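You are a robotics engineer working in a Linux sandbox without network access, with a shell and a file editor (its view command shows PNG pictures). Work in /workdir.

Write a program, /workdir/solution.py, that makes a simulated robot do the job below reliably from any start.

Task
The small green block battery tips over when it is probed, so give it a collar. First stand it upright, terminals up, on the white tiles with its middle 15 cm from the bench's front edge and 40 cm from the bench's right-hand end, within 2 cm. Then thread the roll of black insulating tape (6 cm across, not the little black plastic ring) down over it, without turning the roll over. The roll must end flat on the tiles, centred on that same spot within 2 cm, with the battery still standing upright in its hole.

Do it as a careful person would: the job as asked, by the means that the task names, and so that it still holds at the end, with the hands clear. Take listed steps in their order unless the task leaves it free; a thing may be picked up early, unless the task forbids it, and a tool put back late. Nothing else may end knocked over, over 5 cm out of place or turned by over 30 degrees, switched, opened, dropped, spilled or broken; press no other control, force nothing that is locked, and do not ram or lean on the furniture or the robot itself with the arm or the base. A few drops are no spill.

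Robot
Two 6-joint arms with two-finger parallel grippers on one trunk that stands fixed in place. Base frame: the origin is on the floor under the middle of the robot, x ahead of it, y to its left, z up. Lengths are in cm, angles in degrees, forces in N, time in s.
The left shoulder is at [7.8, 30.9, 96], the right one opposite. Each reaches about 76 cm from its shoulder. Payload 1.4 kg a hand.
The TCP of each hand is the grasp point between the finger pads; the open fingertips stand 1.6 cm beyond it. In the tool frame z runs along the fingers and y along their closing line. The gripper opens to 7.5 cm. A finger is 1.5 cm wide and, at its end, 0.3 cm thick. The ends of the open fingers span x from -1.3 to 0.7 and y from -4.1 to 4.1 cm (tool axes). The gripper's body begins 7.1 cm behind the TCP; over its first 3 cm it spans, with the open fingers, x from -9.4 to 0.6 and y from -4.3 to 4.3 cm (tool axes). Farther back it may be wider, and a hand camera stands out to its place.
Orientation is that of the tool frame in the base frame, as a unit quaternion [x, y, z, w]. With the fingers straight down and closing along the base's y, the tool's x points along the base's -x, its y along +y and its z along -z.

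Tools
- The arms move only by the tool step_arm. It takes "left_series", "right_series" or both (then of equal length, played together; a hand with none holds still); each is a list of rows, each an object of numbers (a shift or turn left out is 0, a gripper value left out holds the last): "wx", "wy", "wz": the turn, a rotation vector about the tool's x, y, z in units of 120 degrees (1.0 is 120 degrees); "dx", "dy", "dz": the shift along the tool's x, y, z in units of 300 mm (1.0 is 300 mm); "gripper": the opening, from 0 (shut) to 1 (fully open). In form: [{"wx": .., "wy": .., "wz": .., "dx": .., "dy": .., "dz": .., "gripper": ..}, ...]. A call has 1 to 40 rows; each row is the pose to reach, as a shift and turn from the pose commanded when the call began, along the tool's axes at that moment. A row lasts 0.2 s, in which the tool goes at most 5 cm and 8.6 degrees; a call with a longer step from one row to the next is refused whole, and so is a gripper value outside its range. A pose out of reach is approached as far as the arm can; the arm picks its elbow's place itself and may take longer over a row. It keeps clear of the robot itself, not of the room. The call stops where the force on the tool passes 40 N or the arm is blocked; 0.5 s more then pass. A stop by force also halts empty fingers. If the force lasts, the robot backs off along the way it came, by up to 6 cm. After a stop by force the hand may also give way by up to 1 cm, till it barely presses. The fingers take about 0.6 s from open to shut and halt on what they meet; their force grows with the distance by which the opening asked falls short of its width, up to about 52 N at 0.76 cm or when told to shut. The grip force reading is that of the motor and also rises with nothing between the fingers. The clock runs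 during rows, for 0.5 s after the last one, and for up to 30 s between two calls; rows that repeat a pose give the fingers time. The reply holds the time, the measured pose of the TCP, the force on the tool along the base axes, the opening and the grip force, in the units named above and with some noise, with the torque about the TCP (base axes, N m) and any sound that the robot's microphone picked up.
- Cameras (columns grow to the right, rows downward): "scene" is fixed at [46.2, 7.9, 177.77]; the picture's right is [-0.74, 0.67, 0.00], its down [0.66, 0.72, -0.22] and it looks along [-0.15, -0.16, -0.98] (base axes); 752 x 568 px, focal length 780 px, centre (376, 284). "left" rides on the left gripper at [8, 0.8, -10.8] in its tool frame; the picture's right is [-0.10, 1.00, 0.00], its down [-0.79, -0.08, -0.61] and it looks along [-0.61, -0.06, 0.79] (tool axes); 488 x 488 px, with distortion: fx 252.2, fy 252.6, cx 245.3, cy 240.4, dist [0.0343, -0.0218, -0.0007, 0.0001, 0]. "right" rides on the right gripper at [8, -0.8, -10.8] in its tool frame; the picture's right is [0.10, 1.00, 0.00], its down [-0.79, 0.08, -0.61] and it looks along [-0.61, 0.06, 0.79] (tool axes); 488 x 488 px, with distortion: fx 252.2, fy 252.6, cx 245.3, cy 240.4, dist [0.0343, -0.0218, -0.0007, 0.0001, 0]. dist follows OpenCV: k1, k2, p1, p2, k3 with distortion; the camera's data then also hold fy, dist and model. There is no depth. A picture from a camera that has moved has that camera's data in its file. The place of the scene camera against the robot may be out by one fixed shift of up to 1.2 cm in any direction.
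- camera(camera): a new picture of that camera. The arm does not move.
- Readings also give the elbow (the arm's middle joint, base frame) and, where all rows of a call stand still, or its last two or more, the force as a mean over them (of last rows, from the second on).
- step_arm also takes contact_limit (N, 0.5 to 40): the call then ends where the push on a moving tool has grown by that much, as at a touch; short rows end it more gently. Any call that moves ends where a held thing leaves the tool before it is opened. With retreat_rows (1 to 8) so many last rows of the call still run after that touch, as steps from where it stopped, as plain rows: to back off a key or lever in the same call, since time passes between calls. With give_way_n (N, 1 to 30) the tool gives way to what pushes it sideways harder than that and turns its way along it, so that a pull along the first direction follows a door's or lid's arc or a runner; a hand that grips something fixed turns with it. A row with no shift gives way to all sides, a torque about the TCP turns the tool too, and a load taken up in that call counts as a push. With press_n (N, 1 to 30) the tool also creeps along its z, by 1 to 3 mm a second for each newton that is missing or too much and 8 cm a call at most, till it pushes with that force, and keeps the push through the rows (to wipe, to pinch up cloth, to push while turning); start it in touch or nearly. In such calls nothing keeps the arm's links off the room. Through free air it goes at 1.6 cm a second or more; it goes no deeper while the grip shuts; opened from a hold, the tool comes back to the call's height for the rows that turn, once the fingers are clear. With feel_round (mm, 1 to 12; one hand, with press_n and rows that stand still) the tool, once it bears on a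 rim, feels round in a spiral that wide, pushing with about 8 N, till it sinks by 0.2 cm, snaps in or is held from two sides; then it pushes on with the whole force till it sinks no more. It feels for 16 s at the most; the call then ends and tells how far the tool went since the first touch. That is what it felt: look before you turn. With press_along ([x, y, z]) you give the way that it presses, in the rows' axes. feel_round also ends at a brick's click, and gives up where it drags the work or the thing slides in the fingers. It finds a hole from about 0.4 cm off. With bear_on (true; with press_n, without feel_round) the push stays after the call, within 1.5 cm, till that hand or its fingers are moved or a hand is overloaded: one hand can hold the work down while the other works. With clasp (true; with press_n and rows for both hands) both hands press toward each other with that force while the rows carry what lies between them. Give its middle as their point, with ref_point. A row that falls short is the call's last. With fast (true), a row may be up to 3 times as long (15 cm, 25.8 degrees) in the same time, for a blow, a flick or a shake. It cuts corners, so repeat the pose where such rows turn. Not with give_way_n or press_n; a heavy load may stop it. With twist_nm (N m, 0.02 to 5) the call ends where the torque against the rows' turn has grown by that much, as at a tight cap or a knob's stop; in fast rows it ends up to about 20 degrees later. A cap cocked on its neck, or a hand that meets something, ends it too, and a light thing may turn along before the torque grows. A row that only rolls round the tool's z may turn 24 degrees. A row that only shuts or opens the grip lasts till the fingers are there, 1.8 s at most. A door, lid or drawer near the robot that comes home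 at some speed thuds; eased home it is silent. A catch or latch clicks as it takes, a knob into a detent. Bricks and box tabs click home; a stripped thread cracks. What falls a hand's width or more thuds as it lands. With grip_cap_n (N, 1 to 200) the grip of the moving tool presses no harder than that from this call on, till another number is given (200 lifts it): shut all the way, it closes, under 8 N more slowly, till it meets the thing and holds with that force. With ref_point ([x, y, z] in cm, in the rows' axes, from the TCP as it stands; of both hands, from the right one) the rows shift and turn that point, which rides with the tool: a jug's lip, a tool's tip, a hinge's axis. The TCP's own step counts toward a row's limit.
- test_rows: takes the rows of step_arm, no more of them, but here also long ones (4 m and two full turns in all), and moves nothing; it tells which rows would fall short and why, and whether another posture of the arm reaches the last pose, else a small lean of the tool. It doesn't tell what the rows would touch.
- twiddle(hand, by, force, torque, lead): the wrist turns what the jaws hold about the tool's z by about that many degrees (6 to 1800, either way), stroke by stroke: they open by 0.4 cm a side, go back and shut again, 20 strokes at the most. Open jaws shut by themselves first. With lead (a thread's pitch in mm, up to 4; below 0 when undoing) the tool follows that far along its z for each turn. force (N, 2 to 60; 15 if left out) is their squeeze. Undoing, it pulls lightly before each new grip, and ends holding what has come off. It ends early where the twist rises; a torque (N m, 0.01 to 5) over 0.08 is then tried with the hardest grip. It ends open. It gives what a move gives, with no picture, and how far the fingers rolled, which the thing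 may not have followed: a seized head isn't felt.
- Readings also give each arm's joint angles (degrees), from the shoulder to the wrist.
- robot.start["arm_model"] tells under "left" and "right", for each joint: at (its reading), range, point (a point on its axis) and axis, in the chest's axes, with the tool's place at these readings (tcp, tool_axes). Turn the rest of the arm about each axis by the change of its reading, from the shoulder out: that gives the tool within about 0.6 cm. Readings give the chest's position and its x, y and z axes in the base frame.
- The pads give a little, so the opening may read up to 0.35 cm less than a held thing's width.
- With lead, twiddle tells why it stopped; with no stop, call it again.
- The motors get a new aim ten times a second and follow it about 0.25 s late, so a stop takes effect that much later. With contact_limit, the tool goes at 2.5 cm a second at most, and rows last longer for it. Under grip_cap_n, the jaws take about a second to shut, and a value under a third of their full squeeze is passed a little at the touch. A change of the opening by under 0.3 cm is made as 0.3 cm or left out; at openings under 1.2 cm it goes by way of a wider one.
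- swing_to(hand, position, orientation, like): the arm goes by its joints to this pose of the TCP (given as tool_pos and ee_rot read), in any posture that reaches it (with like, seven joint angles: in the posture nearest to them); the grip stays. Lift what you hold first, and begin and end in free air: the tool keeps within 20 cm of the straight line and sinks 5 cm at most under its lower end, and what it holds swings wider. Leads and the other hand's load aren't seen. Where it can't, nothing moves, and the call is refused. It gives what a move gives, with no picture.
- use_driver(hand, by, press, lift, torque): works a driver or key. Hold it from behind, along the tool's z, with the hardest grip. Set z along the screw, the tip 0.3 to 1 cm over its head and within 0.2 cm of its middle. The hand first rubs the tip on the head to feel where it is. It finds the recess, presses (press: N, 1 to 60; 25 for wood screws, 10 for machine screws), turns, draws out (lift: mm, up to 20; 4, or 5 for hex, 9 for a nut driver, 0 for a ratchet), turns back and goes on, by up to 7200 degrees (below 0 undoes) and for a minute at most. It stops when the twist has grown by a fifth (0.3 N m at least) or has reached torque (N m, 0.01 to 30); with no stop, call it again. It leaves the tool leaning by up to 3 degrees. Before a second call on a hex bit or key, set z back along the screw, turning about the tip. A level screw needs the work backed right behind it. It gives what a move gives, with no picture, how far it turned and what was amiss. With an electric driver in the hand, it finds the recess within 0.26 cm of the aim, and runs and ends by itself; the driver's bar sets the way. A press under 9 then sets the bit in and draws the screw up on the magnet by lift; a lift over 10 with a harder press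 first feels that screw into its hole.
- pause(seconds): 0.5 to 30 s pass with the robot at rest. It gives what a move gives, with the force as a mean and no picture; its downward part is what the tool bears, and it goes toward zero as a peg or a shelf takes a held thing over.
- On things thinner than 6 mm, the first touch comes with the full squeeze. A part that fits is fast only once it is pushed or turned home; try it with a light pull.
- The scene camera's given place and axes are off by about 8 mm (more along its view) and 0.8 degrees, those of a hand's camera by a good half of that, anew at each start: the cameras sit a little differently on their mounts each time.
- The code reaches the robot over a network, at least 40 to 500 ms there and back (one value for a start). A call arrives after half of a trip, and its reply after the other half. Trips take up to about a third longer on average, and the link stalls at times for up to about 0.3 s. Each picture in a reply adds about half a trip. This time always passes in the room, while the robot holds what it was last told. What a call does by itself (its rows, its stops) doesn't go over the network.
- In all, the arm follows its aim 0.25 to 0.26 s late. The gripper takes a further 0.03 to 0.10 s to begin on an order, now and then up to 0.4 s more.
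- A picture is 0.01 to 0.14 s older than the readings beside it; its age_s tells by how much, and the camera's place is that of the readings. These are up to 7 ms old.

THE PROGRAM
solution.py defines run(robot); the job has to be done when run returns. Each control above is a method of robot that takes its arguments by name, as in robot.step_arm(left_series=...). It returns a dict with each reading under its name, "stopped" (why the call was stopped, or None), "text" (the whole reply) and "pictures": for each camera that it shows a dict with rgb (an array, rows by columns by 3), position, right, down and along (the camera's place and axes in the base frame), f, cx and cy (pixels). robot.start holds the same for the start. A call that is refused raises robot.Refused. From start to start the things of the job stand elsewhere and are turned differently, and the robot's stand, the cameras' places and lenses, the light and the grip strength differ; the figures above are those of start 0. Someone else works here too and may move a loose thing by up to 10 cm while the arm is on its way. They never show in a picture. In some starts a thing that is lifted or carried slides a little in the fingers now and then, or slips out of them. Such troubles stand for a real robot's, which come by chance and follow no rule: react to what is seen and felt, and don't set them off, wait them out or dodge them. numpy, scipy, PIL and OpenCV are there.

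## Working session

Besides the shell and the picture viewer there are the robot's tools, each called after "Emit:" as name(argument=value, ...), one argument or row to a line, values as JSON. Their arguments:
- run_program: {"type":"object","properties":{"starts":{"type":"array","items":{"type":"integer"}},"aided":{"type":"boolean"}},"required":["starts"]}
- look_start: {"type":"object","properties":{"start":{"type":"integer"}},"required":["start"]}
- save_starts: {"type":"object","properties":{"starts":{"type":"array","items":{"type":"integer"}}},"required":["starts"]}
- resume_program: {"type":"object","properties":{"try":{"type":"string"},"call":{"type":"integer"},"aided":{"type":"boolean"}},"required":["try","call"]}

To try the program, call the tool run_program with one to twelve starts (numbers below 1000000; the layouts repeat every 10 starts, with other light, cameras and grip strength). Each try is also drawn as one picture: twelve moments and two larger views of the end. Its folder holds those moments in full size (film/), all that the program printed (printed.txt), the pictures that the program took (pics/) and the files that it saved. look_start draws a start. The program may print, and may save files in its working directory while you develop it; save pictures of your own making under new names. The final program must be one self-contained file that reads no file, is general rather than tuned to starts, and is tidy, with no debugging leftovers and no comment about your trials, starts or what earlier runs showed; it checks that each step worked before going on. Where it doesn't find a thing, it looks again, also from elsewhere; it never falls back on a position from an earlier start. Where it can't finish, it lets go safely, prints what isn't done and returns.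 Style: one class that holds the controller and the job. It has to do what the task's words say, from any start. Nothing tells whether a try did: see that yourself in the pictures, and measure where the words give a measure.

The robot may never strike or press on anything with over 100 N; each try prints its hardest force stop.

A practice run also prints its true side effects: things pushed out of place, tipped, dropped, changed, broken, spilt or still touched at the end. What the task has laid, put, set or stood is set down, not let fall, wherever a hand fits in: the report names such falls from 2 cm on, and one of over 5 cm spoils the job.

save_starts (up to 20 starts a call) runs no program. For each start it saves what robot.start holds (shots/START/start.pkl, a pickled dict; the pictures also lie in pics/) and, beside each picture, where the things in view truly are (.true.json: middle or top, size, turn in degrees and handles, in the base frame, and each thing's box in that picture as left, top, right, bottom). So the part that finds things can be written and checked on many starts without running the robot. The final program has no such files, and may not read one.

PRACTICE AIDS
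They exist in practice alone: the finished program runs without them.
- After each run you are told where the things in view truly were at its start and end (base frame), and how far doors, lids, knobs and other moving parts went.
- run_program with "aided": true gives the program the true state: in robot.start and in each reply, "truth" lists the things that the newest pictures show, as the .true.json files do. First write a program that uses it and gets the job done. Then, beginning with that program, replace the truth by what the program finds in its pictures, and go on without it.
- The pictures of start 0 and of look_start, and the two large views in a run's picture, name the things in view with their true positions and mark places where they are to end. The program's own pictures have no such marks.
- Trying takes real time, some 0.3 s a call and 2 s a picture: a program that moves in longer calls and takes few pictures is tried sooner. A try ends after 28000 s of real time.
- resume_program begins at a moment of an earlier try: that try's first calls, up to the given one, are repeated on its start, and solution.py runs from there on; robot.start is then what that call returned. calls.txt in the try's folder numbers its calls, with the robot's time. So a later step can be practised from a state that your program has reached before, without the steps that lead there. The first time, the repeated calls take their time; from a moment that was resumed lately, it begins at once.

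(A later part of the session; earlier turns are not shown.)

```bash
cd /workdir/dev && cat p1b.py p1c.py
```

```text
# ---------------------------------------------------------------- the bench

def tile_grid(views):
    """The height and the offsets of the square grid that most lines of the views lie on."""
    offsets = np.arange(0, TILE, 0.1)
    best_score, best = -1, None
    for height in np.arange(60, 92, 0.25):
        votes = np.zeros((2, len(offsets)))
        for view in views:
            for line, axis, ends in level_lines(view, height):
                misses = (ends[0, axis] - offsets + TILE / 2) % TILE - TILE / 2
                votes[axis] += np.sqrt(line.length) * line.strength * np.exp(-(misses / 1.3) ** 2)
        if votes.max(axis=1).sum() > best_score:
            best_score, best = votes.max(axis=1).sum(), (height, offsets[votes.argmax(axis=1)])
    return SimpleNamespace(height=best[0], joints=best[1], corner=np.full(2, -np.inf))


def match_joints(view, bench, pivot, covariance, squaring=np.zeros(3)):
    """The change of the camera's pose, about the pivot, that lays its lines on the bench's joints.

    Returns the change, its covariance and the number of lines that fit.
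    """
    def solve(chosen, change):
        sights, along, anchors, noise = (np.concatenate(column) for column in zip(*chosen))
        for _ in range(3):
            pose = pivoted(view.pose, pivot, change)
            rays = sights @ pose[:3, :3].T
            normals = np.cross(along, anchors - pose[:3, 3])
            scale = view.lens[0, 0] / np.linalg.norm(normals @ pose[:3, :2], axis=1) / noise
            misses = (normals * rays).sum(axis=1) * scale
            by_shift = np.cross(along, rays)
            slopes = np.c_[np.cross(rays, normals) + np.cross(pose[:3, 3] - pivot, by_shift), by_shift] * scale[:, None]
            remaining = np.linalg.inv(slopes.T @ slopes + stiffness)
            step = -remaining @ (slopes.T @ misses + stiffness @ change)
            change = change + step
        cost = ((misses + slopes @ step) ** 2).sum() + change @ stiffness @ change
        return SimpleNamespace(chosen=chosen, change=change, covariance=remaining, cost=cost)

    stiffness = np.linalg.inv(covariance)
    first = np.r_[squaring, 0, 0, 0]
    candidates = []
    for line, axis, ends in level_lines(seen_from(view, pivoted(view.pose, pivot, first)), bench.height):
        anchor = np.r_[ends[0, :2], bench.height]
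        anchor[axis] = bench.joints[axis] + TILE * np.round((anchor[axis] - bench.joints[axis]) / TILE)
        if anchor[axis] > bench.corner[axis] and ends[:, 1 - axis].mean() > bench.corner[1 - axis]:
            candidates.append((line.ends, [np.eye(3)[1 - axis]] * 2, [anchor] * 2, [0.15 + 12 / line.length] * 2))
    best = nothing = SimpleNamespace(chosen=[], change=np.zeros(6), covariance=covariance, cost=0.0)
    best_score = 0
    for seed in range(min(5, len(candidates))):
        state = nothing
        for candidate in candidates[seed:] + candidates[:seed]:
            wider = solve(state.chosen + [candidate], state.change if state.chosen else first)
            if wider.cost < state.cost + 14:
                state = wider
        score = sum(6 + 2 / noise[0] for *_, noise in state.chosen) - state.cost
        if score > best_score:
            best_score, best = score, state
    return best.change, best.covariance, len(best.chosen)


def bench_edge(views, bench, axis):
    """Where the joints that run along this axis begin, or None if the views don't show that."""
    stations = np.arange(-90, 90, 0.1)
    joint, bare = np.zeros((2, len(stations)))
    for view, row in itertools.product(views, range(-3, 4)):
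        points = np.full((len(stations), 3), bench.height)
        points[:, axis], points[:, 1 - axis] = stations, bench.joints[1 - axis] + row * TILE
        across = np.array([-0.7, -0.1, 0, 0.1, 0.7])[:, None, None] * np.eye(3)[1 - axis]
        pixels = project(view, points + across)
        shades = sample(view.image[..., 0], pixels)
        ground, middle = shades[[0, -1]].min(axis=0), shades[1:-1].min(axis=0)
        seen = (ground > 0.4) & (np.linalg.norm(pixels[-1] - pixels[0], axis=1) > 5)
        dark = seen & (middle < 0.85 * ground)
        if dark.sum() > 80:
            joint += dark
            bare += seen & (middle > 0.93 * ground)
    edge = np.cumsum(bare - joint).argmax()
    inside, outside = slice(edge, edge + 40), slice(max(edge - 40, 0), edge)
    if joint[inside].sum() > 25 + 2 * bare[inside].sum() and bare[outside].sum() > 25 + 2 * joint[outside].sum():
        return stations[edge]
    return None


# ---------------------------------------------------------------- arms

def make_arm(model, chest):
    moving = [index for index, (low, high) in enumerate(model["range"]) if high > low]
    limits = np.radians(model["range"])[moving]
    limits[2, 0] += np.radians(18)    # keeps the elbow bent
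    axes = np.array(model["axis"])[moving]
    return SimpleNamespace(moving=moving, limits=limits, at=np.radians(model["at"])[moving],
                           points=np.array(model["point"])[moving] + chest,
                           axes=axes / np.linalg.norm(axes, axis=1)[:, None],
                           tool=make_pose(square_up(model["tool_axes"]), np.add(model["tcp"], chest)))


def forward(arm, joints):
    """The tool's pose at these joint angles, and how it turns and shifts with each of them."""
    carried = np.eye(4)
    points, axes = [], []
    for point, axis, angle in zip(arm.points, arm.axes, joints - arm.at):
        points.append(placed(carried, point))
        axes.append(carried[:3, :3] @ axis)
        rotation = turn(axis * angle)
        carried = carried @ make_pose(rotation, point - rotation @ point)
    pose = carried @ arm.tool
    return pose, np.c_[axes, np.cross(axes, pose[:3, 3] - points)].T


def inverse(arm, pose, joints=None):
    """Joint angles for a pose, and how many degrees they keep from their limits (-1: out of reach)."""
    if joints is None:
        outward = bearing(pose[:3, 3] - arm.points[0])
        roll = (outward - bearing(pose[:3, 1]) + 270) % 360 - 180
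        joints = np.radians([outward * arm.axes[0, 2], 45, 65, 50, 90, np.clip(-roll * arm.axes[5, 2], -110, 110)])
    weights = np.array([20, 20, 20, 1, 1, 1])
    for _ in range(25):
        reached, slopes = forward(arm, joints)
        miss, slopes = weights * difference(reached, pose), weights[:, None] * slopes
        if np.linalg.norm(miss) < 0.002:
            return joints, np.degrees(abs(arm.limits - joints[:, None]).min())
        step = np.linalg.solve(slopes.T @ slopes + 0.3 * np.eye(6), slopes.T @ miss)
        joints = np.clip(joints + step * min(1, 0.45 / abs(step).max()), *arm.limits.T)
    return joints, -1.0


def read_pose(reply, name):
    return make_pose(Rotation.from_quat(reply[f"{name}_ee_rot"]).as_matrix(), reply[f"{name}_tool_pos"])


def make_hand(start, name):
    """All that is known of one arm. Its readings are off by `error`: see error_slopes."""
    read = read_pose(start, name)
    mount = np.linalg.inv(read) @ make_view(start["pictures"][name]).stated
    return SimpleNamespace(name=name, arm=make_arm(start["arm_model"][name], start["chest position"]),
                           stated_mount=mount, mount=mount, read=read, pose=read, commanded=read,
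                           joints=None, gap=FULL_OPENING, lag=np.radians(JOINT_LAG), parked=False,
                           error=np.zeros(12), covariance=None, last_seen=None, held=None, load=None)


def error_slopes(arm, joints):
    """How the tool's pose depends on offsets of the joints, a turn in the tool's axes and a shift."""
    pose, slopes = forward(arm, joints)
    return np.c_[slopes, make_pose(pose[:3, :3], 0)[[0, 1, 2, 3, 3, 3], :3], np.eye(6)[:, 3:]]


def hand_balls(gap):
    """Balls that enclose fingers, gripper and camera: x, y, z in the tool's axes, and radius."""
    side = np.array([[-0.1, gap / 2 + 0.1, 1.0, 0.7], [-0.5, gap / 2 + 0.4, -0.5, 1.0], [-1.2, gap / 2 + 1, -2.5, 1.5],
                     [-2.0, gap / 2 + 1.8, -5.2, 2.2], [-1.5, 2.5, -8.8, 2.5], [-7.8, 2.8, -8.7, 2.2],
                     [8.0, 0.6, -11.3, 3.0], [0.0, 0.0, -15.0, 4.5]])
    return np.vstack([side, side * [1, -1, 1, 1]])


def clearance(pose, balls, posts):
    """The least distance between balls that ride with a pose and posts (x, y, top, radius)."""
    places = placed(pose, balls[:, :3])
    posts = posts[np.linalg.norm(posts[:, :2] - pose[:2, 3], axis=1) < 22]
    aside = np.linalg.norm(places[:, None, :2] - posts[:, :2], axis=2) - posts[:, 3]
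    above = places[:, 2:] - posts[:, 2]
    return np.min(np.hypot(np.maximum(aside, 0), np.maximum(above, 0)) - balls[:, 3:], initial=10)


# ---------------------------------------------------------------- battery and roll

def solid(thing):
    return thing.parts[0][0]


def upper_axis(pose):
    """The one of a thing's own axes that points most nearly up."""
    index = abs(pose[2, :3]).argmax()
    return np.eye(3)[index] * np.sign(pose[2, index])


def rested(thing, pose, height):
    """The nearest pose in which the thing lies flat on this level."""
    axis = pose[:3, :3] @ upper_axis(pose)
    level = make_pose(turn(np.cross(axis, UP) / np.sinc(tilt(axis) / 180)) @ pose[:3, :3], pose[:3, 3])
    return shifted(level, UP * (height - placed(level, solid(thing))[:, 2].min()))


def posts_of(thing):
    top = placed(thing.pose, solid(thing))[:, 2].max() + TERMINAL_HEIGHT
    if thing.parts is ROLL:
        return np.array([[*thing.pose[:2, 3], top, ROLL_RADIUS]])
    return np.array([[*place[:2], top, 1.6] for place in placed(thing.pose, np.outer([-1.3, 0, 1.3], UP))])


def silhouette(view, thing, pose):
    mask = np.zeros(view.image.shape[:2], np.uint8)
    hull = cv2.convexHull(np.clip(project(view, placed(pose, solid(thing))), -2000, 2000).astype(np.int32))
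    return cv2.fillConvexPoly(mask, hull, 1)


def colour_patches(view, thing):
    """Sight lines to the patches of a picture that have the thing's telling colour."""
    colours = cv2.GaussianBlur(view.image, (0, 0), 0.7)
    mask = is_green(colours)
    if thing.parts is ROLL:
        near_black = cv2.dilate(is_black(colours).astype(np.uint8), np.ones((7, 7), np.uint8)) > 0
        mask = is_tan(colours) & near_black
    mask = cv2.morphologyEx(mask.astype(np.uint8), cv2.MORPH_CLOSE, np.ones((5, 5), np.uint8))
    stats = cv2.connectedComponentsWithStats(mask)[2][1:]
    stats = stats[stats[:, cv2.CC_STAT_AREA] > 25]
    if len(stats) == 0:
        return np.zeros((0, 3)), np.zeros(0)
    return sight_lines(view, stats[:, :2] + stats[:, 2:4] / 2), stats[:, 2:4].max(axis=1) / view.lens[0, 0]


def terminal_evidence(view, pose):
    """Positive if a view shows the terminals at the battery's +z end, negative if at the other."""
    towards = (view.pose[:3, 3] - pose[:3, 3]) @ pose[:3, :3]
    end, distance = np.sign(towards[2]), np.linalg.norm(towards)
    facing = abs(towards[2]) / distance
    studs = np.vstack([circle(0.15, BATTERY_HALF[2] + TERMINAL_HEIGHT, 6) + [x, 0, 0] for x in (-0.64, 0.64)])
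    face = np.array([[x, y, BATTERY_HALF[2]] for x in (-1.05, -0.1, 0.1, 1.05) for y in (-0.55, 0, 0.55)])
    studs, face = sample(view.image, project(view, placed(pose, np.array([studs, face]) * [1, 1, end])))
    if facing < 0.4 or is_green(face).mean() < 0.5:
        return 0.0
    contrast = np.median(studs[:, 0]) / np.median(face[:, 0])
    return end * facing * (np.clip(contrast, 1, 1.4) - 1.12) / distance
```

```bash
cd /workdir/dev && cat -n p2.py | sed -n 1,330p
```

```text
     1	
     2	
     3	# ---------------------------------------------------------------- the job
     4	
     5	class CollarJob:
     6	    """Looks, does the next step that is due and looks again, until the battery has its collar.
     7	
     8	    A step that doesn't go as planned raises RuntimeError; the hand then lets go
     9	    safely, and the job goes on from what the cameras show.
    10	    """
    11	
    12	    def __init__(self, robot):
    13	        self.robot = robot
    14	        self.hands = {name: make_hand(robot.start, name) for name in HANDS}
    15	        self.battery = SimpleNamespace(name="battery", parts=BATTERY, pose=None, last=None, evidence=0.0)
    16	        self.roll = SimpleNamespace(name="roll of tape", parts=ROLL, pose=None, last=None)
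    17	        self.bench = self.spot = self.cells = self.clutter = None
    18	        self.take_reading(robot.start)
    19	        self.first_views = [self.photograph(self.hands[name], robot.start["pictures"][name]) for name in HANDS]
    20	
    21	    def run(self):
    22	        setbacks = (RuntimeError, self.robot.Refused)
    23	        done = False
    24	        for _ in range(16):
    25	            try:
    26	                self.let_go()
    27	                if self.spot is None:
    28	                    self.find_bench()
    29	                self.find_things()
    30	                done = self.is_collared()
    31	                if done:
    32	                    break
    33	                self.next_step()
    34	            except setbacks as setback:
    35	                print(f"Setback: {setback}.")
    36	        try:
    37	            self.let_go()
    38	            for hand in self.hands.values():
    39	                self.park(hand)
    40	        except setbacks as setback:
    41	            print(f"Not done: the hands are not back at rest, as {setback}.")
    42	        if done:
    43	            print("Done: the battery stands on its spot, with the roll flat around it.")
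    44	        elif self.is_on_spot():
    45	            print("Not done: the battery stands on its spot, but the roll is not around it.")
    46	        else:
    47	            print("Not done: the battery is not known to stand on its spot, and it has no collar.")
    48	
    49	    # ------------------------------------------------------------ the steps
    50	
    51	    def is_resting(self, thing):
    52	        return (thing.pose is not None and tilt(thing.pose[:3, :3] @ upper_axis(thing.pose)) < 4
    53	                and placed(thing.pose, solid(thing))[:, 2].min() < self.bench.height + 0.3)
    54	
    55	    def is_on_spot(self):
    56	        battery = self.battery
    57	        return self.is_resting(battery) and battery.pose[2, 2] > 0.9 and apart(battery.pose[:3, 3], self.spot) < 1.4
    58	
    59	    def is_collared(self):
    60	        return (self.is_on_spot() and self.is_resting(self.roll) and apart(self.roll.pose[:3, 3], self.spot) < 1.8
    61	                and apart(self.roll.pose[:3, 3], self.battery.pose[:3, 3]) < 0.8)
    62	
    63	    def next_step(self):
    64	        battery, roll = self.battery, self.roll
    65	        if self.is_on_spot():
    66	            options = [(roll, UP, [battery.pose[:3, 3]], True), (roll, UP, self.free_places(roll), False)]
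    67	        else:
    68	            aside = (roll, UP, self.free_places(roll), False)
    69	            options = [(battery, UP, self.free_places(battery), False),
    70	                       (battery, upper_axis(battery.pose), self.free_places(battery), False), aside]
    71	            if battery.pose[2, 2] > 0.7:
    72	                options.insert(0, (battery, UP, [self.roomy_spot()], False))
    73	            if apart(roll.pose[:3, 3], self.spot) < 6.5 or apart(roll.pose[:3, 3], battery.pose[:3, 3]) < 3:
    74	                options.insert(0, aside)
    75	        for thing, up, places, threading in options:
    76	            plan = self.plan(thing, up, places, threading)
    77	            if plan:
    78	                self.pick(plan.hand, thing, plan.grip)
    79	                if threading:
    80	                    self.thread(plan.hand)
    81	                else:
    82	                    self.put(plan.hand, up, plan.place)
    83	                return
    84	        battery.pose = roll.pose = None
    85	        raise RuntimeError("there is no safe way to take hold of the things as they lie")
    86	
    87	    def pick(self, hand, thing, grip):
    88	        """Come down round the thing, shut the fingers and lift it a little."""
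    89	        self.make_way(hand)
    90	        planned = thing.pose
    91	        tips = placed(grip, FINGER_END)[:, 2].min()
    92	        self.swing(hand, shifted(grip, UP * (self.bench.height + HOVER_HEIGHT - tips)))
    93	        over = posts_of(thing)[0, 2] + 0.8 - tips
    94	        for height in (over, 0, 0):
    95	            self.look(hand)
    96	            if thing.pose is None or np.any(abs(difference(planned, thing.pose)) > spread(12, 1.2)):
    97	                raise RuntimeError(f"the {thing.name} is no longer as it was")
    98	            goal = shifted(thing.pose @ np.linalg.inv(planned) @ grip, UP * height)
    99	            if height == over:
   100	                self.set_gap(hand, self.opening(thing, np.linalg.inv(grip) @ planned))
   101	            self.settle(hand, goal, 0.15)
   102	        load = np.linalg.inv(hand.pose) @ thing.pose
   103	        load[1, 3] = 0
   104	        width = np.ptp(placed(load, solid(thing))[:, 1])
   105	        self.set_gap(hand, 0, grip_cap_n=GRIP_FORCE)
   106	        thing.last, thing.pose = thing.pose[:3, 3], None
   107	        if abs(hand.gap - width + 0.15) > 0.55:
   108	            raise RuntimeError(f"the fingers did not close on the {thing.name} as they should")
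   109	        hand.held, hand.load = thing, load
   110	        self.glide(hand, [shifted(hand.pose, UP * CARRY_HEIGHT)], 0.5)
   111	        self.look(hand)
   112	
   113	    def put(self, hand, up, place):
   114	        """Carry what the hand holds to a place and set it down with this one of its axes up."""
   115	        placing = self.best_placing(hand, up, place)
   116	        self.carry(hand, self.placing_pose(hand.held, hand.load, up, place, placing.heading, placing.slant))
   117	        for height in (0.7, -0.12):
   118	            self.look(hand)
   119	            goal = self.placing_pose(hand.held, hand.load, up, place, placing.heading, placing.slant)
   120	            self.settle(hand, shifted(goal, UP * height), 0.2, touching=height < 0)
   121	        self.release(hand)
   122	
   123	    def thread(self, hand):
   124	        """Bring the roll over the battery, and lower it by stages, centring it anew at each."""
   125	        def goal_at(height):
   126	            foot = placed(self.battery.pose, -BATTERY_HALF * UP)
   127	            return shifted(self.placing_pose(self.roll, hand.load, UP, foot, heading, 0), UP * height)
   128	
   129	        def look():
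   130	            self.look(hand)
   131	            if not self.is_on_spot():
   132	                raise RuntimeError("the battery no longer stands on its spot")
   133	
   134	        if not self.is_on_spot():
   135	            raise RuntimeError("the battery no longer stands on its spot")
   136	        heading = self.best_placing(hand, UP, self.battery.pose[:3, 3], threading=True).heading
   137	        top = 2 * BATTERY_HALF[2]
   138	        self.carry(hand, goal_at(top + 1.3))
   139	        look()
   140	        for height in (top + 1.0, top + 0.35, top - 0.7, top - 2.0, 1.2):
   141	            for _ in range(4):
   142	                self.settle(hand, goal_at(height), 0.06, pace=0.3)
   143	                look()
   144	                if apart(hand.pose[:3, 3], goal_at(height)[:3, 3]) < (0.08 if height > top else 0.14):
   145	                    break
   146	        self.settle(hand, goal_at(-0.12), 0.2, pace=0.3, touching=True)
   147	        self.release(hand)
   148	
   149	    def release(self, hand):
   150	        """Make sure that the load is down, open the fingers, rise and look at the result."""
   151	        for _ in range(3):
   152	            self.look(hand)
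   153	            height = placed(hand.pose @ hand.load, solid(hand.held))[:, 2].min() - self.bench.height
   154	            if height < 0.15:
   155	                break
   156	            self.settle(hand, shifted(hand.pose, -UP * (height + 0.12)), 0.2, pace=0.3, touching=True)
   157	        thing = hand.held
   158	        opening = self.opening(thing, hand.load)
   159	        thing.pose = rested(thing, hand.pose @ hand.load, self.bench.height)
   160	        hand.held = None
   161	        self.set_gap(hand, hand.gap + 0.5, opening)
   162	        self.rise(hand)
   163	        self.look(hand, must_see=[thing])
   164	
   165	    def let_go(self):
   166	        """Set down whatever a hand still holds, and bring low hands up."""
   167	        for hand in self.hands.values():
   168	            if hand.held:
   169	                thing = hand.held
   170	                up = upper_axis(hand.pose @ hand.load)
   171	                self.put(hand, up, self.free_places(thing, near=hand.pose[:3, 3])[0])
   172	            if self.spot is not None and hand.pose[2, 3] < self.bench.height + HOVER_HEIGHT - 1:
   173	                self.set_gap(hand, min(hand.gap + 0.5, FULL_OPENING), FULL_OPENING)
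   174	                self.rise(hand)
   175	                self.look(hand)
   176	
   177	    # ------------------------------------------------------------ planning
   178	
   179	    def posts(self, *left_out):
   180	        """What stands on the bench, as posts (x, y, top, radius)."""
   181	        cells = self.cells[::2, ::2][self.clutter[::2, ::2]]
   182	        posts = [np.c_[cells[:, :2], np.full((len(cells), 2), [self.bench.height + 1.2, 0.3])]]
   183	        return np.vstack(posts + [posts_of(thing) for thing in (self.battery, self.roll)
   184	                                  if thing.pose is not None and not any(thing is other for other in left_out)])
   185	
   186	    def room_at(self, place, posts):
   187	        return np.min(np.linalg.norm(posts[:, :2] - place[:2], axis=1) - posts[:, 3], initial=20)
   188	
   189	    def roomy_spot(self):
   190	        """The spot, or a place within its tolerance if something lies where the roll is to go."""
   191	        posts = self.posts(self.battery, self.roll)
   192	        places = self.spot + np.vstack([np.zeros(3), circle(0.5, 0, 8), circle(1.0, 0, 12)])
   193	        return max(places, key=lambda place: min(self.room_at(place, posts), ROLL_RADIUS + 0.8)
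   194	                   - 0.2 * apart(place, self.spot))
   195	
   196	    def free_places(self, thing, near=None):
   197	        """Clear places off the spot: near a given one, or else where both hands reach well."""
   198	        posts = self.posts(thing)
   199	        near = np.array([self.bench.corner[0] + 6, 0]) if near is None else near
   200	        places = [np.array([self.bench.corner[0] + x, y, self.bench.height])
   201	                  for x in range(6, 22, 2) for y in range(-24, 25, 2)]
   202	        keep_off = 10 if thing is self.roll else 0
   203	        return sorted(places, key=lambda place: apart(place, near) - 8 * min(self.room_at(place, posts), 6.5)
   204	                      - 8 * min(apart(place, self.spot), keep_off))[:1]
   205	
   206	    def opening(self, thing, load):
   207	        return min(np.ptp(placed(load, solid(thing))[:, 1]) + 2.6, FULL_OPENING)
   208	
   209	    def grips(self, thing):
   210	        """Poses of the tool round the thing, with their heading."""
   211	        level = rested(thing, thing.pose, self.bench.height)
   212	        centre, tips, leans = level[:3, 3], 0.35, (5, 12, 20, 28, 36, 44)
   213	        if thing is self.roll:
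   214	            headings = range(-135, 136, 15)
   215	        elif level[2, 2] > 0.7:
   216	            headings, tips = bearing(level[:3, 0]) + np.array([0, 90, 180, 270]), 1.6
   217	        else:
   218	            headings, leans = bearing(level[:3, 2]) + np.array([0, 180]), (-38, -30, 5, 20, 36, 44, 50)
   219	            centre = placed(level, 0.6 * UP)
   220	        for heading, lean in itertools.product(headings, leans):
   221	            pose = tool_pose(np.zeros(3), heading, lean)
   222	            place = np.r_[(centre - placed(pose, PAD))[:2], self.bench.height + tips - placed(pose, FINGER_END)[:, 2].min()]
   223	            yield thing.pose @ np.linalg.inv(level) @ shifted(pose, place), (heading + 180) % 360 - 180
   224	
   225	    def placing_pose(self, thing, load, up, place, heading, slant):
   226	        """The tool's pose that has its load on the bench at this place, with this one of its axes up."""
   227	        axis = load[:3, :3] @ up
   228	        side = np.eye(3)[1] - axis[1] * axis
   229	        side /= np.linalg.norm(side)
   230	        pose = make_pose(yawed(heading) @ turn([0, np.radians(slant), 0]) @ [np.cross(side, axis), side, axis], 0)
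   231	        lowest = placed(pose @ load, solid(thing))[:, 2].min()
   232	        return shifted(pose, np.r_[place[:2] - (pose @ load)[:2, 3], self.bench.height - lowest])
   233	
   234	    def rating(self, hand, pose, gap, posts):
   235	        """How well a hand can take up a pose at the bench and rise from it; None if it can't."""
   236	        balls = hand_balls(gap)
   237	        over_bench = min((placed(pose, balls[:, :3])[:, 2] - balls[:, 3])[balls[:, 2] < -2]) - self.bench.height
   238	        tips = placed(pose, FINGER_END)[:, 2].min() - self.bench.height
   239	        room = min(clearance(pose, balls, posts), over_bench + 0.3)
   240	        if room < 0.2 or tips < 0.1:
   241	            return None
   242	        correction = np.linalg.inv(hand.pose) @ hand.read
   243	        joints, ease = None, 90
   244	        for height in (0, HOVER_HEIGHT - tips):
   245	            joints, margin = inverse(hand.arm, shifted(pose, UP * height) @ correction, joints)
   246	            ease = min(ease, margin + (3 if height and margin > 0 else 0))
   247	            if ease < 4:
   248	                return None
   249	        lean = 180 - tilt(pose[:3, 2])
   250	        return min(room, 2) + min(ease, 20) / 10 - abs(lean - 20) / 25 - (np.degrees(joints[4]) - 90) ** 2 / 4000
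   251	
   252	    def placings(self, hand, thing, load, up, place, threading, known):
   253	        """The ways in which a hand can set a load down at a place; `known` keeps their ratings."""
   254	        posts = self.posts(thing, self.battery) if threading else self.posts(thing)
   255	        slants = (0,) if thing is self.roll else (0, -10, 10)
   256	        for heading, slant in itertools.product(range(-135, 136, 15), slants):
   257	            pose = self.placing_pose(thing, load, up, place, heading, slant)
   258	            key = (hand.name, *pose.round(1).ravel())
   259	            if key not in known:
   260	                known[key] = self.rating(hand, pose, self.opening(thing, load), posts)
   261	            if known[key] is not None:
   262	                yield SimpleNamespace(heading=heading, slant=slant, rating=known[key] - abs(slant) / 5)
   263	
   264	    def best_placing(self, hand, up, place, threading=False):
   265	        heading = bearing(hand.pose[:3, 1] @ yawed(90))
   266	        placings = [placing for placing in self.placings(hand, hand.held, hand.load, up, place, threading, {})
   267	                    if abs(placing.heading - heading) < 165]
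   268	        if not placings:
   269	            raise RuntimeError(f"the {hand.held.name} can't be set down there as it is held")
   270	        return max(placings, key=lambda placing: placing.rating - abs(placing.heading - heading) / 300)
   271	
   272	    def plan(self, thing, up, places, threading):
   273	        """The best hand, grip and place for moving a thing, or None."""
   274	        plans, known = [], {}
   275	        posts = self.posts(thing)
   276	        for hand, (grip, heading) in itertools.product(self.hands.values(), self.grips(thing)):
   277	            load = np.linalg.inv(grip) @ thing.pose
   278	            rating = self.rating(hand, grip, self.opening(thing, load), posts)
   279	            for place in places if rating is not None else []:
   280	                for placing in self.placings(hand, thing, load, up, place, threading, known):
   281	                    if abs(placing.heading - heading) < 150:
   282	                        plans.append(SimpleNamespace(hand=hand, grip=grip, place=place, rating=rating + placing.rating
   283	                                                     - abs(placing.heading - heading) / 300))
   284	        return max(plans, key=lambda plan: plan.rating, default=None)
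   285	
   286	    # ------------------------------------------------------------ seeing
   287	
   288	    def photograph(self, hand, picture=None):
   289	        view = make_view(picture or self.robot.camera(camera=hand.name)["pictures"][hand.name])
   290	        self.set_read(hand, view.stated @ np.linalg.inv(hand.stated_mount))
   291	        view.hand, view.read, view.joints = hand, hand.read, hand.joints
   292	        view.lines = straight_lines(view)
   293	        return view
   294	
   295	    def locate(self, view):
   296	        """Match a view to the joints, and correct what is known of its arm's errors by that."""
   297	        hand = view.hand
   298	        if hand.covariance is None:
   299	            hand.error = np.zeros(12)
   300	            hand.covariance = np.diag(np.r_[np.radians([0.7, 0.7, 0.7, 2, 2, 2]), spread(1.5, 0.5)] ** 2)
   301	        else:
   302	            moved = np.degrees(abs(view.joints - hand.last_seen).max())
   303	            hand.covariance[6:, 6:] += np.diag(spread(0.08 + 0.008 * moved, 0.03 + 0.004 * moved) ** 2)
   304	        hand.last_seen = view.joints
   305	        slopes = error_slopes(hand.arm, view.joints)
   306	        tool = nudged(view.read, slopes @ hand.error)
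   307	        view.pose = tool @ hand.mount
   308	        before = slopes @ hand.covariance @ slopes.T
   309	        change, after, count = match_joints(view, self.bench, tool[:3, 3], before)
   310	        if count < 4:
   311	            slack = np.diag(spread(2, 0.6) ** 2)
   312	            retry = match_joints(view, self.bench, tool[:3, 3], before + slack, squaring_turn(view))
   313	            if retry[2] >= max(4, count + 2):
   314	                change, after, count = retry
   315	                hand.covariance[6:, 6:] += slack
   316	                before = before + slack
   317	        gain = hand.covariance @ slopes.T @ np.linalg.inv(before)
   318	        hand.error = hand.error + gain @ difference(view.read, nudged(tool, change)) - gain @ slopes @ hand.error
   319	        hand.covariance = hand.covariance - gain @ (before - after) @ gain.T
   320	        view.pose, view.joint_count = nudged(tool, change) @ hand.mount, count
   321	        self.set_read(hand, hand.read)
   322	
   323	    def find_bench(self):
   324	        """Look round until the bench's front edge and right-hand end are seen, then find the things."""
   325	        views = list(self.first_views)
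   326	        for count, (name, place) in enumerate(LOOKOUTS):
   327	            self.look_out(self.hands[name], place)
   328	            views.insert(0, self.photograph(self.hands[name]))
   329	            if count >= 2 and self.measure_bench(views):
   330	                break
```

```bash
cd /workdir/dev && cat -n p2.py | sed -n 330,630p
```

```text
   330	                break
   331	        else:
   332	            raise RuntimeError("the corner of the bench is not to be seen")
   333	        self.spot = np.r_[self.bench.corner + [SPOT_FROM_FRONT, SPOT_FROM_END], self.bench.height]
   334	        x, y = np.meshgrid(np.arange(0.5, 32, 0.25), np.arange(0.5, 90, 0.25))
   335	        self.cells = np.stack([x, y, 0 * x], axis=-1) + np.r_[self.bench.corner, self.bench.height]
   336	        self.clutter = np.zeros(x.shape, bool)
   337	        views = [view for view in views if view.joint_count >= 3]
   338	        for thing in (self.battery, self.roll):
   339	            self.search(thing, views)
   340	        for view in reversed(views):
   341	            self.map_clutter(view)
   342	
   343	    def measure_bench(self, views):
   344	        for hand in self.hands.values():
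   345	            mount = true_mount([view for view in views if view.hand is hand], hand.stated_mount)
   346	            if mount is None:
   347	                return False
   348	            hand.mount = mount
   349	        for view in views:
   350	            view.pose = view.read @ view.hand.mount
   351	            view.pose = pivoted(view.pose, view.read[:3, 3], np.r_[squaring_turn(view), 0, 0, 0])
   352	        self.bench = tile_grid(views)
   353	        for axis in (0, 1, 0, 1):
   354	            for hand in self.hands.values():
   355	                hand.covariance = None
   356	            for view in views:
   357	                self.locate(view)
   358	            edge = bench_edge([view for view in views if view.joint_count >= 3], self.bench, axis)
   359	            if edge is None:
   360	                return False
   361	            self.bench.corner[axis] = edge
   362	        return True
   363	
   364	    def find_things(self):
   365	        """Look for a thing whose place is not known: where it last was, then from the lookouts."""
   366	        for thing in (self.battery, self.roll):
   367	            lookouts = LOOKOUTS if thing.last is None else sorted(
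   368	                LOOKOUTS + [(name, thing.last[:2]) for name in HANDS],
   369	                key=lambda lookout: apart(np.array(lookout[1]), thing.last)
   370	                + 0.1 * apart(self.hands[lookout[0]].arm.points[0], thing.last))
   371	            views = []
   372	            for name, place in lookouts:
   373	                if thing.pose is None and self.look_out(self.hands[name], place):
   374	                    views = [self.look(self.hands[name])] + views[:2]
   375	                    if thing.pose is None and len(views) > 1:
   376	                        self.search(thing, views)
   377	            if thing.pose is None:
   378	                raise RuntimeError(f"the {thing.name} is not to be seen")
   379	
   380	    def look(self, hand, must_see=()):
   381	        """Take a picture with a hand, and bring up to date all that it shows."""
   382	        view = self.photograph(hand)
   383	        self.locate(view)
   384	        if hand.held:
   385	            self.measure_load(hand, view)
   386	        for thing in (self.battery, self.roll):
   387	            if thing.pose is not None:
   388	                self.watch(thing, view, any(thing is other for other in must_see))
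   389	            if thing.pose is None and thing is not hand.held:
   390	                self.search(thing, [view])
   391	        self.map_clutter(view)
   392	        return view
   393	
   394	    def free_sight(self, view):
   395	        """The pixels of a view that neither the hand nor its load covers."""
   396	        hand = view.hand
   397	        mask = np.ones(view.image.shape[:2], np.uint8)
   398	        camera = seen_from(view, hand.mount)
   399	        for side in (-1, 1):
   400	            finger = np.array([[0.7, hand.gap / 2 - 0.4, 2.0], [0.7, hand.gap / 2 + 0.9, 2.0],
   401	                               [0.7, hand.gap / 2 + 5, -5.5], [0.7, 9, -9], [0.7, hand.gap / 2 - 0.4, -9]])
   402	            cv2.fillPoly(mask, [project(camera, finger * [1, side, 1]).astype(np.int32)], 0)
   403	        mask[int(project(camera, np.array([0.7, 0, -4]))[1]):] = 0
   404	        if hand.held:
   405	            mask[cv2.dilate(silhouette(camera, hand.held, hand.load), np.ones((15, 15), np.uint8)) > 0] = 0
   406	        return mask.astype(np.float32)
   407	
   408	    def fit_resting(self, thing, views, guess, reaches=(10, 6, 4, 3, 2, 2)):
   409	        yaw = 0.01 if thing is self.roll else 20
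   410	        return fit(thing.parts, views, rested(thing, guess, self.bench.height),
   411	                   spread([0.3, 0.3, yaw], [1, 1, 0.04]), reaches)
   412	
   413	    def watch(self, thing, view, must_see):
   414	        """Refine a thing's pose from a view, or forget it if the view shows that it has gone."""
   415	        if self.is_resting(thing):
   416	            result = self.fit_resting(thing, [view], thing.pose)
   417	        else:
   418	            result = fit(thing.parts, [view], thing.pose, spread(4, 0.4))
   419	        if result.support > 0.25 and result.conflict < 0.08:
   420	            thing.pose = result.pose
   421	            self.note_terminals(thing, [view] if result.support > 0.6 else [])
   422	        elif must_see or result.conflict > 0.25:
   423	            thing.last, thing.pose = thing.pose[:3, 3], None
   424	
   425	    def search(self, thing, views):
   426	        """Try the thing's outline, in each way that it can lie, on all patches of its colour."""
   427	        if thing is self.roll:
   428	            attitudes, level, sizes = [np.eye(3)], 2 * ROLL_HALF_HEIGHT, (2.5, 7.5)
   429	        else:
   430	            ways = [np.eye(3), turn([np.pi / 2, 0, 0]), turn([0, np.pi / 2, 0])]
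   431	            attitudes = [yawed(yaw) @ way for way in ways for yaw in (0, 45, 90, 135)]
   432	            level, sizes = 1.8, (1.5, 8.5)
   433	        results, tried = [], []
   434	        for view in views:
   435	            sights, angles = colour_patches(view, thing)
   436	            places = on_level(view.pose, sights, self.bench.height + level)
   437	            for sight, angle, place in zip(sights, angles, places):
   438	                size = angle * (place - view.pose[:3, 3]) @ view.pose[:3, 2]
   439	                inside = place[:2] - self.bench.corner
   440	                if (not (sizes[0] < size < sizes[1] and -1 < inside[0] < 33 and -1 < inside[1] < 100)
   441	                        or any(apart(place, other) < 1 for other in tried)):
   442	                    continue
   443	                tried.append(place)
   444	                showing = [other for other in views if other is view
   445	                           or sample(self.free_sight(other), project(other, place[None, None]))[0, 0] > 0.5]
   446	                for axes in attitudes:
   447	                    guess = rested(thing, make_pose(axes, place), self.bench.height)
   448	                    if thing is self.battery:
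   449	                        guess[:3, 3] = on_level(view.pose, sight[None], guess[2, 3])[0]
   450	                    results.append(self.fit_resting(thing, showing, guess))
   451	                    results[-1].views = showing
   452	        best = max(results, key=lambda result: result.merit, default=None)
   453	        if best and best.merit > 0.4:
   454	            thing.pose, thing.evidence = best.pose, 0.0
   455	            self.note_terminals(thing, best.views)
   456	
   457	    def note_terminals(self, thing, views):
   458	        """Keep the battery's z axis pointing to the end at which its terminals are seen."""
   459	        if thing is self.battery:
   460	            thing.evidence += sum(terminal_evidence(view, thing.pose) for view in views)
   461	            if thing.evidence < 0:
   462	                thing.pose, thing.evidence = thing.pose @ np.diag([1.0, -1, -1, 1]), -thing.evidence
   463	
   464	    def measure_load(self, hand, view):
   465	        """Find anew how the load sits between the fingers, where it may have slid."""
   466	        camera = seen_from(view, hand.mount)
   467	        doubt = spread([1, 4, 1], [0.4, 0.1, 0.4])
   468	        result = fit(hand.held.parts, [camera], hand.load, doubt, (6, 4, 3, 2, 2))
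   469	        if result.support < 0.3 or result.conflict > 0.05:
   470	            down = -hand.pose[2, :3]
   471	            slides = [np.r_[0, np.radians(pitch), 0, drop * down]
   472	                      for pitch in (-24, -12, 0, 12, 24) for drop in (0, 0.6, 1.2)]
   473	            result = max([result] + [fit(hand.held.parts, [camera], nudged(hand.load, slide), doubt)
   474	                                     for slide in slides], key=lambda result: result.merit)
   475	        if result.merit > 0.15:
   476	            hand.load = result.pose
   477	
   478	    def map_clutter(self, view):
   479	        """Note where the view shows something other than tiles, battery and roll."""
   480	        free = self.free_sight(view)
   481	        for thing in (self.battery, self.roll):
   482	            if thing.pose is not None:
   483	                free[cv2.dilate(silhouette(view, thing, thing.pose), np.ones((15, 15), np.uint8)) > 0] = 0
   484	        pixels = project(view, self.cells)
   485	        offsets = self.cells - view.pose[:3, 3]
   486	        seen = ((sample(free, pixels) > 0.99) & (offsets @ view.pose[:3, 2] > 3)
   487	                & (np.linalg.norm(offsets, axis=-1) < -2.2 * offsets[..., 2]))
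   488	        dark = (sample(view.image, pixels).min(axis=-1) < 0.38) & seen
   489	        dark = cv2.morphologyEx(dark.astype(np.uint8), cv2.MORPH_OPEN, np.ones((3, 3), np.uint8)) > 0
   490	        self.clutter = np.where(seen, dark, self.clutter)
   491	
   492	    # ------------------------------------------------------------ moving
   493	
   494	    def set_read(self, hand, read):
   495	        hand.read = read
   496	        hand.joints = inverse(hand.arm, read, hand.joints)[0]
   497	        hand.pose = nudged(read, error_slopes(hand.arm, hand.joints) @ hand.error)
   498	
   499	    def take_reading(self, reply):
   500	        for name, hand in self.hands.items():
   501	            hand.joints = np.radians(reply[f"{name}_joint angles"])[hand.arm.moving]
   502	            hand.gap = reply[f"{name}_finger_gap"]
   503	            self.set_read(hand, read_pose(reply, name))
   504	
   505	    def check(self, hand, reply):
   506	        """Take in the reply to a move, and make sure that nothing went amiss in it."""
   507	        gap = hand.gap
   508	        self.take_reading(reply)
   509	        if reply["stopped"]:
   510	            hand.commanded = hand.read
   511	        if hand.held and hand.gap < min(gap, 1.5) - 0.3:
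   512	            thing, hand.held = hand.held, None
   513	            thing.last = hand.pose[:3, 3]
   514	            raise RuntimeError(f"the {thing.name} has slipped out of the fingers")
   515	        if reply["stopped"]:
   516	            raise RuntimeError(f"the {hand.name} arm was stopped: {reply['stopped']}")
   517	
   518	    def set_gap(self, hand, *gaps, **options):
   519	        rows = [{"gripper": float(gap / FULL_OPENING)} for gap in gaps for _ in range(2)]
   520	        self.check(hand, self.robot.step_arm(**{f"{hand.name}_series": rows}, **options))
   521	
   522	    def swing(self, hand, pose):
   523	        """Go to a pose well above the bench, by the joints."""
   524	        joints = None
   525	        for _ in range(2):
   526	            read = nudged(pose, -error_slopes(hand.arm, joints) @ hand.error) if joints is not None else pose
   527	            joints = inverse(hand.arm, read, joints)[0]
   528	        read = forward(hand.arm, np.clip(joints, *(hand.arm.limits + [0.03, -0.03]).T))[0]
   529	        like = np.zeros(7)
   530	        like[hand.arm.moving] = np.degrees(joints)
   531	        reply = self.robot.swing_to(hand=hand.name, position=read[:3, 3].tolist(), like=like.tolist(),
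   532	                                    orientation=Rotation.from_matrix(read[:3, :3]).as_quat().tolist())
   533	        hand.commanded, hand.parked = read, False
   534	        self.check(hand, reply)
   535	
   536	    def glide(self, hand, goals, pace):
   537	        """Move along straight lines, by `pace` a row, each joint led by as much as it lags.
   538	
   539	        Returns the way that each joint last went: 0 up, 1 down, -1 not at all.
   540	        """
   541	        poses = in_steps(hand.pose, goals, pace, 3 * pace)
   542	        last_step = difference(poses[-1], ([hand.pose] + poses)[-2])
   543	        poses[-1:] = [nudged(poses[-1], share * last_step) for share in (0.5, 0.2, 0)]
   544	        joints = anchor = hand.joints
   545	        lead = inverse(hand.arm, hand.commanded, joints)[0] - joints
   546	        ways, commands = np.full(6, -1), []
   547	        for pose in poses:
   548	            previous = joints
   549	            joints = inverse(hand.arm, nudged(pose, -error_slopes(hand.arm, joints) @ hand.error), joints)[0]
   550	            going = abs(joints - anchor) > np.radians(0.04)
   551	            ways, anchor = np.where(going, joints < anchor, ways), np.where(going, joints, anchor)
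   552	            new_lead = np.where(ways < 0, lead, hand.lag[ways, range(6)])
   553	            if abs(new_lead - lead).max() > np.radians(0.3):
   554	                commands.append(forward(hand.arm, previous + new_lead)[0])
   555	            lead = new_lead
   556	            commands.append(forward(hand.arm, joints + lead)[0])
   557	        commands = in_steps(hand.commanded, commands, 4.5, 8)
   558	        for first in range(0, len(commands), 40):
   559	            rows = []
   560	            for command in commands[first:first + 40]:
   561	                change = difference(np.eye(4), np.linalg.inv(hand.commanded) @ command) / spread(120, 30)
   562	                rows.append(dict(zip(("wx", "wy", "wz", "dx", "dy", "dz"), change.tolist())))
   563	            reply = self.robot.step_arm(**{f"{hand.name}_series": rows})
   564	            hand.commanded = command
   565	            self.check(hand, reply)
   566	        return ways, joints - hand.joints
   567	
   568	    def settle(self, hand, goal, tolerance, pace=0.8, touching=False):
   569	        """Glide to a goal until the readings agree, and learn from the misses how the joints lag."""
   570	        for _ in range(1 if touching else 4):
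   571	            if not touching and np.all(abs(difference(hand.pose, goal)) < spread(1, tolerance)):
   572	                return
   573	            ways, misses = self.glide(hand, [goal], pace)
   574	            for joint in np.nonzero((ways >= 0) & (not touching))[0]:
   575	                hand.lag[ways[joint], joint] += 0.6 * np.clip(misses[joint], -0.01, 0.01)
   576	
   577	    def carry(self, hand, goal):
   578	        """Take the load to just above a goal, low over the bench and over what stands in the way."""
   579	        load = placed(hand.load, solid(hand.held))[::3]
   580	        balls = np.vstack([hand_balls(hand.gap), np.c_[load, np.zeros(len(load))]])
   581	        posts = self.posts()
   582	        poses = [hand.pose] + in_steps(hand.pose, [goal], 1.0, 4)
   583	        for index, pose in enumerate(poses):
   584	            pose = shifted(pose, UP * (self.bench.height + CARRY_HEIGHT - placed(pose, load)[:, 2].min()))
   585	            while clearance(pose, balls, posts) < 1.0:
   586	                pose = shifted(pose, UP * 0.2)
   587	            poses[index] = pose
   588	        places = np.array([pose[:3, 3] for pose in poses])
   589	        heights = (places[:, 2] - 1.5 * np.linalg.norm(places[:, None, :2] - places[:, :2], axis=2)).max(axis=1)
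   590	        heights[-1] = max(heights[-1], goal[2, 3])
   591	        self.glide(hand, [shifted(pose, UP * (height - pose[2, 3])) for pose, height in zip(poses, heights)], 1.6)
   592	
   593	    def rise(self, hand):
   594	        tips = placed(hand.pose, FINGER_END)[:, 2].min()
   595	        self.glide(hand, [shifted(hand.pose, UP * (self.bench.height + HOVER_HEIGHT - tips))], 1.0)
   596	        self.set_gap(hand, FULL_OPENING)
   597	
   598	    def park(self, hand):
   599	        if not hand.parked:
   600	            shoulder = hand.arm.points[0]
   601	            self.swing(hand, tool_pose([shoulder[0] + 22, 1.2 * shoulder[1], 100], 0, 0))
   602	            hand.parked = True
   603	
   604	    def make_way(self, hand):
   605	        for other in self.hands.values():
   606	            if other is not hand:
   607	                self.park(other)
   608	
   609	    def look_out(self, hand, place):
   610	        """Bring a hand's camera where it sees a place from as high and as steeply as the arm allows."""
   611	        heading = bearing(np.subtract(place, hand.arm.points[0, :2]))
   612	        for lean, height in itertools.product((0, 10, 20, 30), (100, 97)):
   613	            pose = tool_pose([0, 0, height], heading, lean)
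   614	            seen = on_level(pose @ hand.mount, np.array([[0, -0.43, 1]]), height - 19)[0]
   615	            pose = shifted(pose, np.r_[place - seen[:2], 0])
   616	            if inverse(hand.arm, pose)[1] > 3:
   617	                if min(apart(pose[:3, 3], other.pose[:3, 3]) for other in self.hands.values() if other is not hand) < 28:
   618	                    self.make_way(hand)
   619	                self.swing(hand, pose)
   620	                return True
   621	        return False
   622	
   623	
   624	def run(robot):
   625	    CollarJob(robot).run()
```

```bash
cd /workdir/dev; cat build.sh dbg.py rec.py replay.py calls.py; ls /workdir /workdir/runs
```

```text
#!/bin/sh
cd /workdir/dev; cat p1.py p1b.py p1c.py p2.py > lib.py
if [ "$1" = final ]; then cp lib.py ../solution.py; else cat lib.py $1 rec.py > ../solution.py; fi


# ---- development tracing ----
np.set_printoptions(precision=2, suppress=True, linewidth=200)
_trace = []
def _wrap(name, show):
    f = getattr(CollarJob, name)
    def g(self, *a, **k):
        try:
            return f(self, *a, **k)
        finally:
            _trace.append(f"[{len(getattr(self.robot, 'log', []))}] {name} " + show(self, *a, **k))
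            open('trace.txt', 'a').write(_trace[-1] + '\n')
    setattr(CollarJob, name, g)
def _thing(j, t):
    for h in j.hands.values():
        if h.held is t:
            P = h.pose @ h.load
            return f"held {P[:3,3]-j.spot} t{tilt(P[:3,2]):.1f} in{h.load[:3,3]}"
    return 'None' if t.pose is None else f"{t.pose[:3,3]-j.spot} t{tilt(t.pose[:3,2]):.0f} y{bearing(t.pose[:3,0]):.0f}"
_wrap('look', lambda j, h, **k: f"{h.name[0]} n{j._n} B {_thing(j, j.battery)} R {_thing(j, j.roll)}")
_wrap('settle', lambda j, h, goal, *a, **k: f"miss {difference(goal, h.pose)[3:]} {np.degrees(np.linalg.norm(difference(goal, h.pose)[:3])):.1f}")
_wrap('carry', lambda j, h, goal: f"miss {difference(goal, h.pose)[3:]}")
_wrap('pick', lambda j, h, t, grip: f"{h.name} {t.name} h{bearing(grip[:3,1]@yawed(90)):.0f} l{180-tilt(grip[:3,2]):.0f} gap {h.gap}")
_wrap('find_bench', lambda j: f"{j.spot} {vars(j.bench) if j.bench else ''}")
_loc = CollarJob.locate
def _locate(self, view):
    p = view.hand.pose
    _loc(self, view)
    self._n = f"{view.joint_count} d{np.linalg.norm(difference(p, view.hand.pose)[3:]):.2f}/{np.degrees(np.linalg.norm(difference(p, view.hand.pose)[:3])):.1f}"
CollarJob.locate = _locate


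# ---- development recorder ----
import pickle as _pickle
class _Rec:
    def __init__(s, robot):
        s._r = robot; s.start = robot.start; s.Refused = robot.Refused
        s.log = [('start', {}, robot.start)]
    def __getattr__(s, n):
        f = getattr(s._r, n)
        def g(**k):
            try: r = f(**k)
            except s.Refused as e:
                s.log.append((n, k, {'refused': str(e), 'pictures': {}})); raise
            s.log.append((n, k, r)); return r
        return g
_run = run
def run(robot):
    r = _Rec(robot)
    try:
        _run(r)
    finally:
        _pickle.dump(r.log, open('log.pkl', 'wb'))
"""replay.py RUN [first last [cols]] : feeds recorded replies to the run's own code or (NEW=1) the present code; draws looks."""
import sys,pickle,os
from ov import *
import lib
np.set_printoptions(precision=2,suppress=True,linewidth=200)
class Refused(Exception): pass
class End(BaseException): pass
class Fake:
    Refused=Refused
    def __init__(s,L,last=10**9): s.L=L;s.start=L[0][2];s.log=[0];s.last=last
    def __getattr__(s,n):
        def g(**k):
            i=len(s.log)
            if i>=len(s.L) or i>s.last: raise End()
            if s.L[i][0]!=n or (n=='camera' and s.L[i][1]!=k): print('diverged at',i,n,s.L[i][0]);raise End()
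            s.log.append(0)
            if 'refused' in s.L[i][2]: raise Refused(s.L[i][2]['refused'])
            return s.L[i][2]
        return g
def replay(run,last=10**9,hook=None):
    L=pickle.load(open(f'/workdir/runs/{run}/log.pkl','rb'));r=Fake(L,last);j=CollarJob(r);look=j.look
    def lk(h,**k):
        v=look(h,**k)
        if hook: hook(j,len(r.log),h,v)
        return v
    j.look=lk
    try: j.run()
    except End: pass
    return j,L
def things(j):
    out=[]
    for t in (j.battery,j.roll):
        for h in j.hands.values():
            if h.held is t: out.append((t.parts,h.pose@h.load))
        if t.pose is not None: out.append((t.parts,t.pose))
    return out
if __name__=='__main__':
    a,b=int(sys.argv[2]),int(sys.argv[3]);ims=[]
    def hook(j,i,h,v):
        if a<=i<=b:
            im=overlay(v,things(j),int(os.environ.get('S',300)),int(os.environ.get('Z',2)),np.array([250,int(os.environ.get('S',300))/2]))
            im=cv2.resize(im,(450,450),interpolation=cv2.INTER_AREA);cv2.putText(im,str(i),(5,25),0,.8,(255,0,255),2);ims.append(im)
    replay(sys.argv[1],b,hook)
    save('m_a.png',montage(ims,4))
import sys,pickle,numpy as np
np.set_printoptions(precision=1,suppress=True,linewidth=220)
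L=pickle.load(open(f'/workdir/runs/{sys.argv[1]}/log.pkl','rb'))
for i,(n,k,r) in enumerate(L):
    if int(sys.argv[2])<=i<=int(sys.argv[3]) and n in('step_arm','swing_to'):
        h=k.get('hand') or ('left' if 'left_series' in k else 'right')
        if 'refused' in r: print(i,r);continue
        rows=k.get(h+'_series',[]);A=np.array([[x.get(c,0) for c in ('dx','dy','dz','wx','wy','wz')] for x in rows]).reshape(-1,6)*[30,30,30,120,120,120]
        print(i,n[:4],h[0],len(rows),A[-1] if len(A) else '',r[h+'_tool_pos'],np.delete(r[h+'_joint angles'],2),'F',r[h+'_contact_force'],r[h+'_finger_gap'],(r['stopped'] or '')[:50])
        if len(sys.argv)>4 and r['stopped']: print(A)
/workdir:
dev
pics
runs
shots
solution.py
start0

/workdir/runs:
002_start0
003_start0
005_start0
005_start1
005_start2
005_start3
005_start4
005_start5
005_start6
005_start7
005_start8
005_start9
006_start0
007_start1
007_start2
007_start3
007_start4
007_start5
007_start6
007_start7
007_start8
007_start9
```

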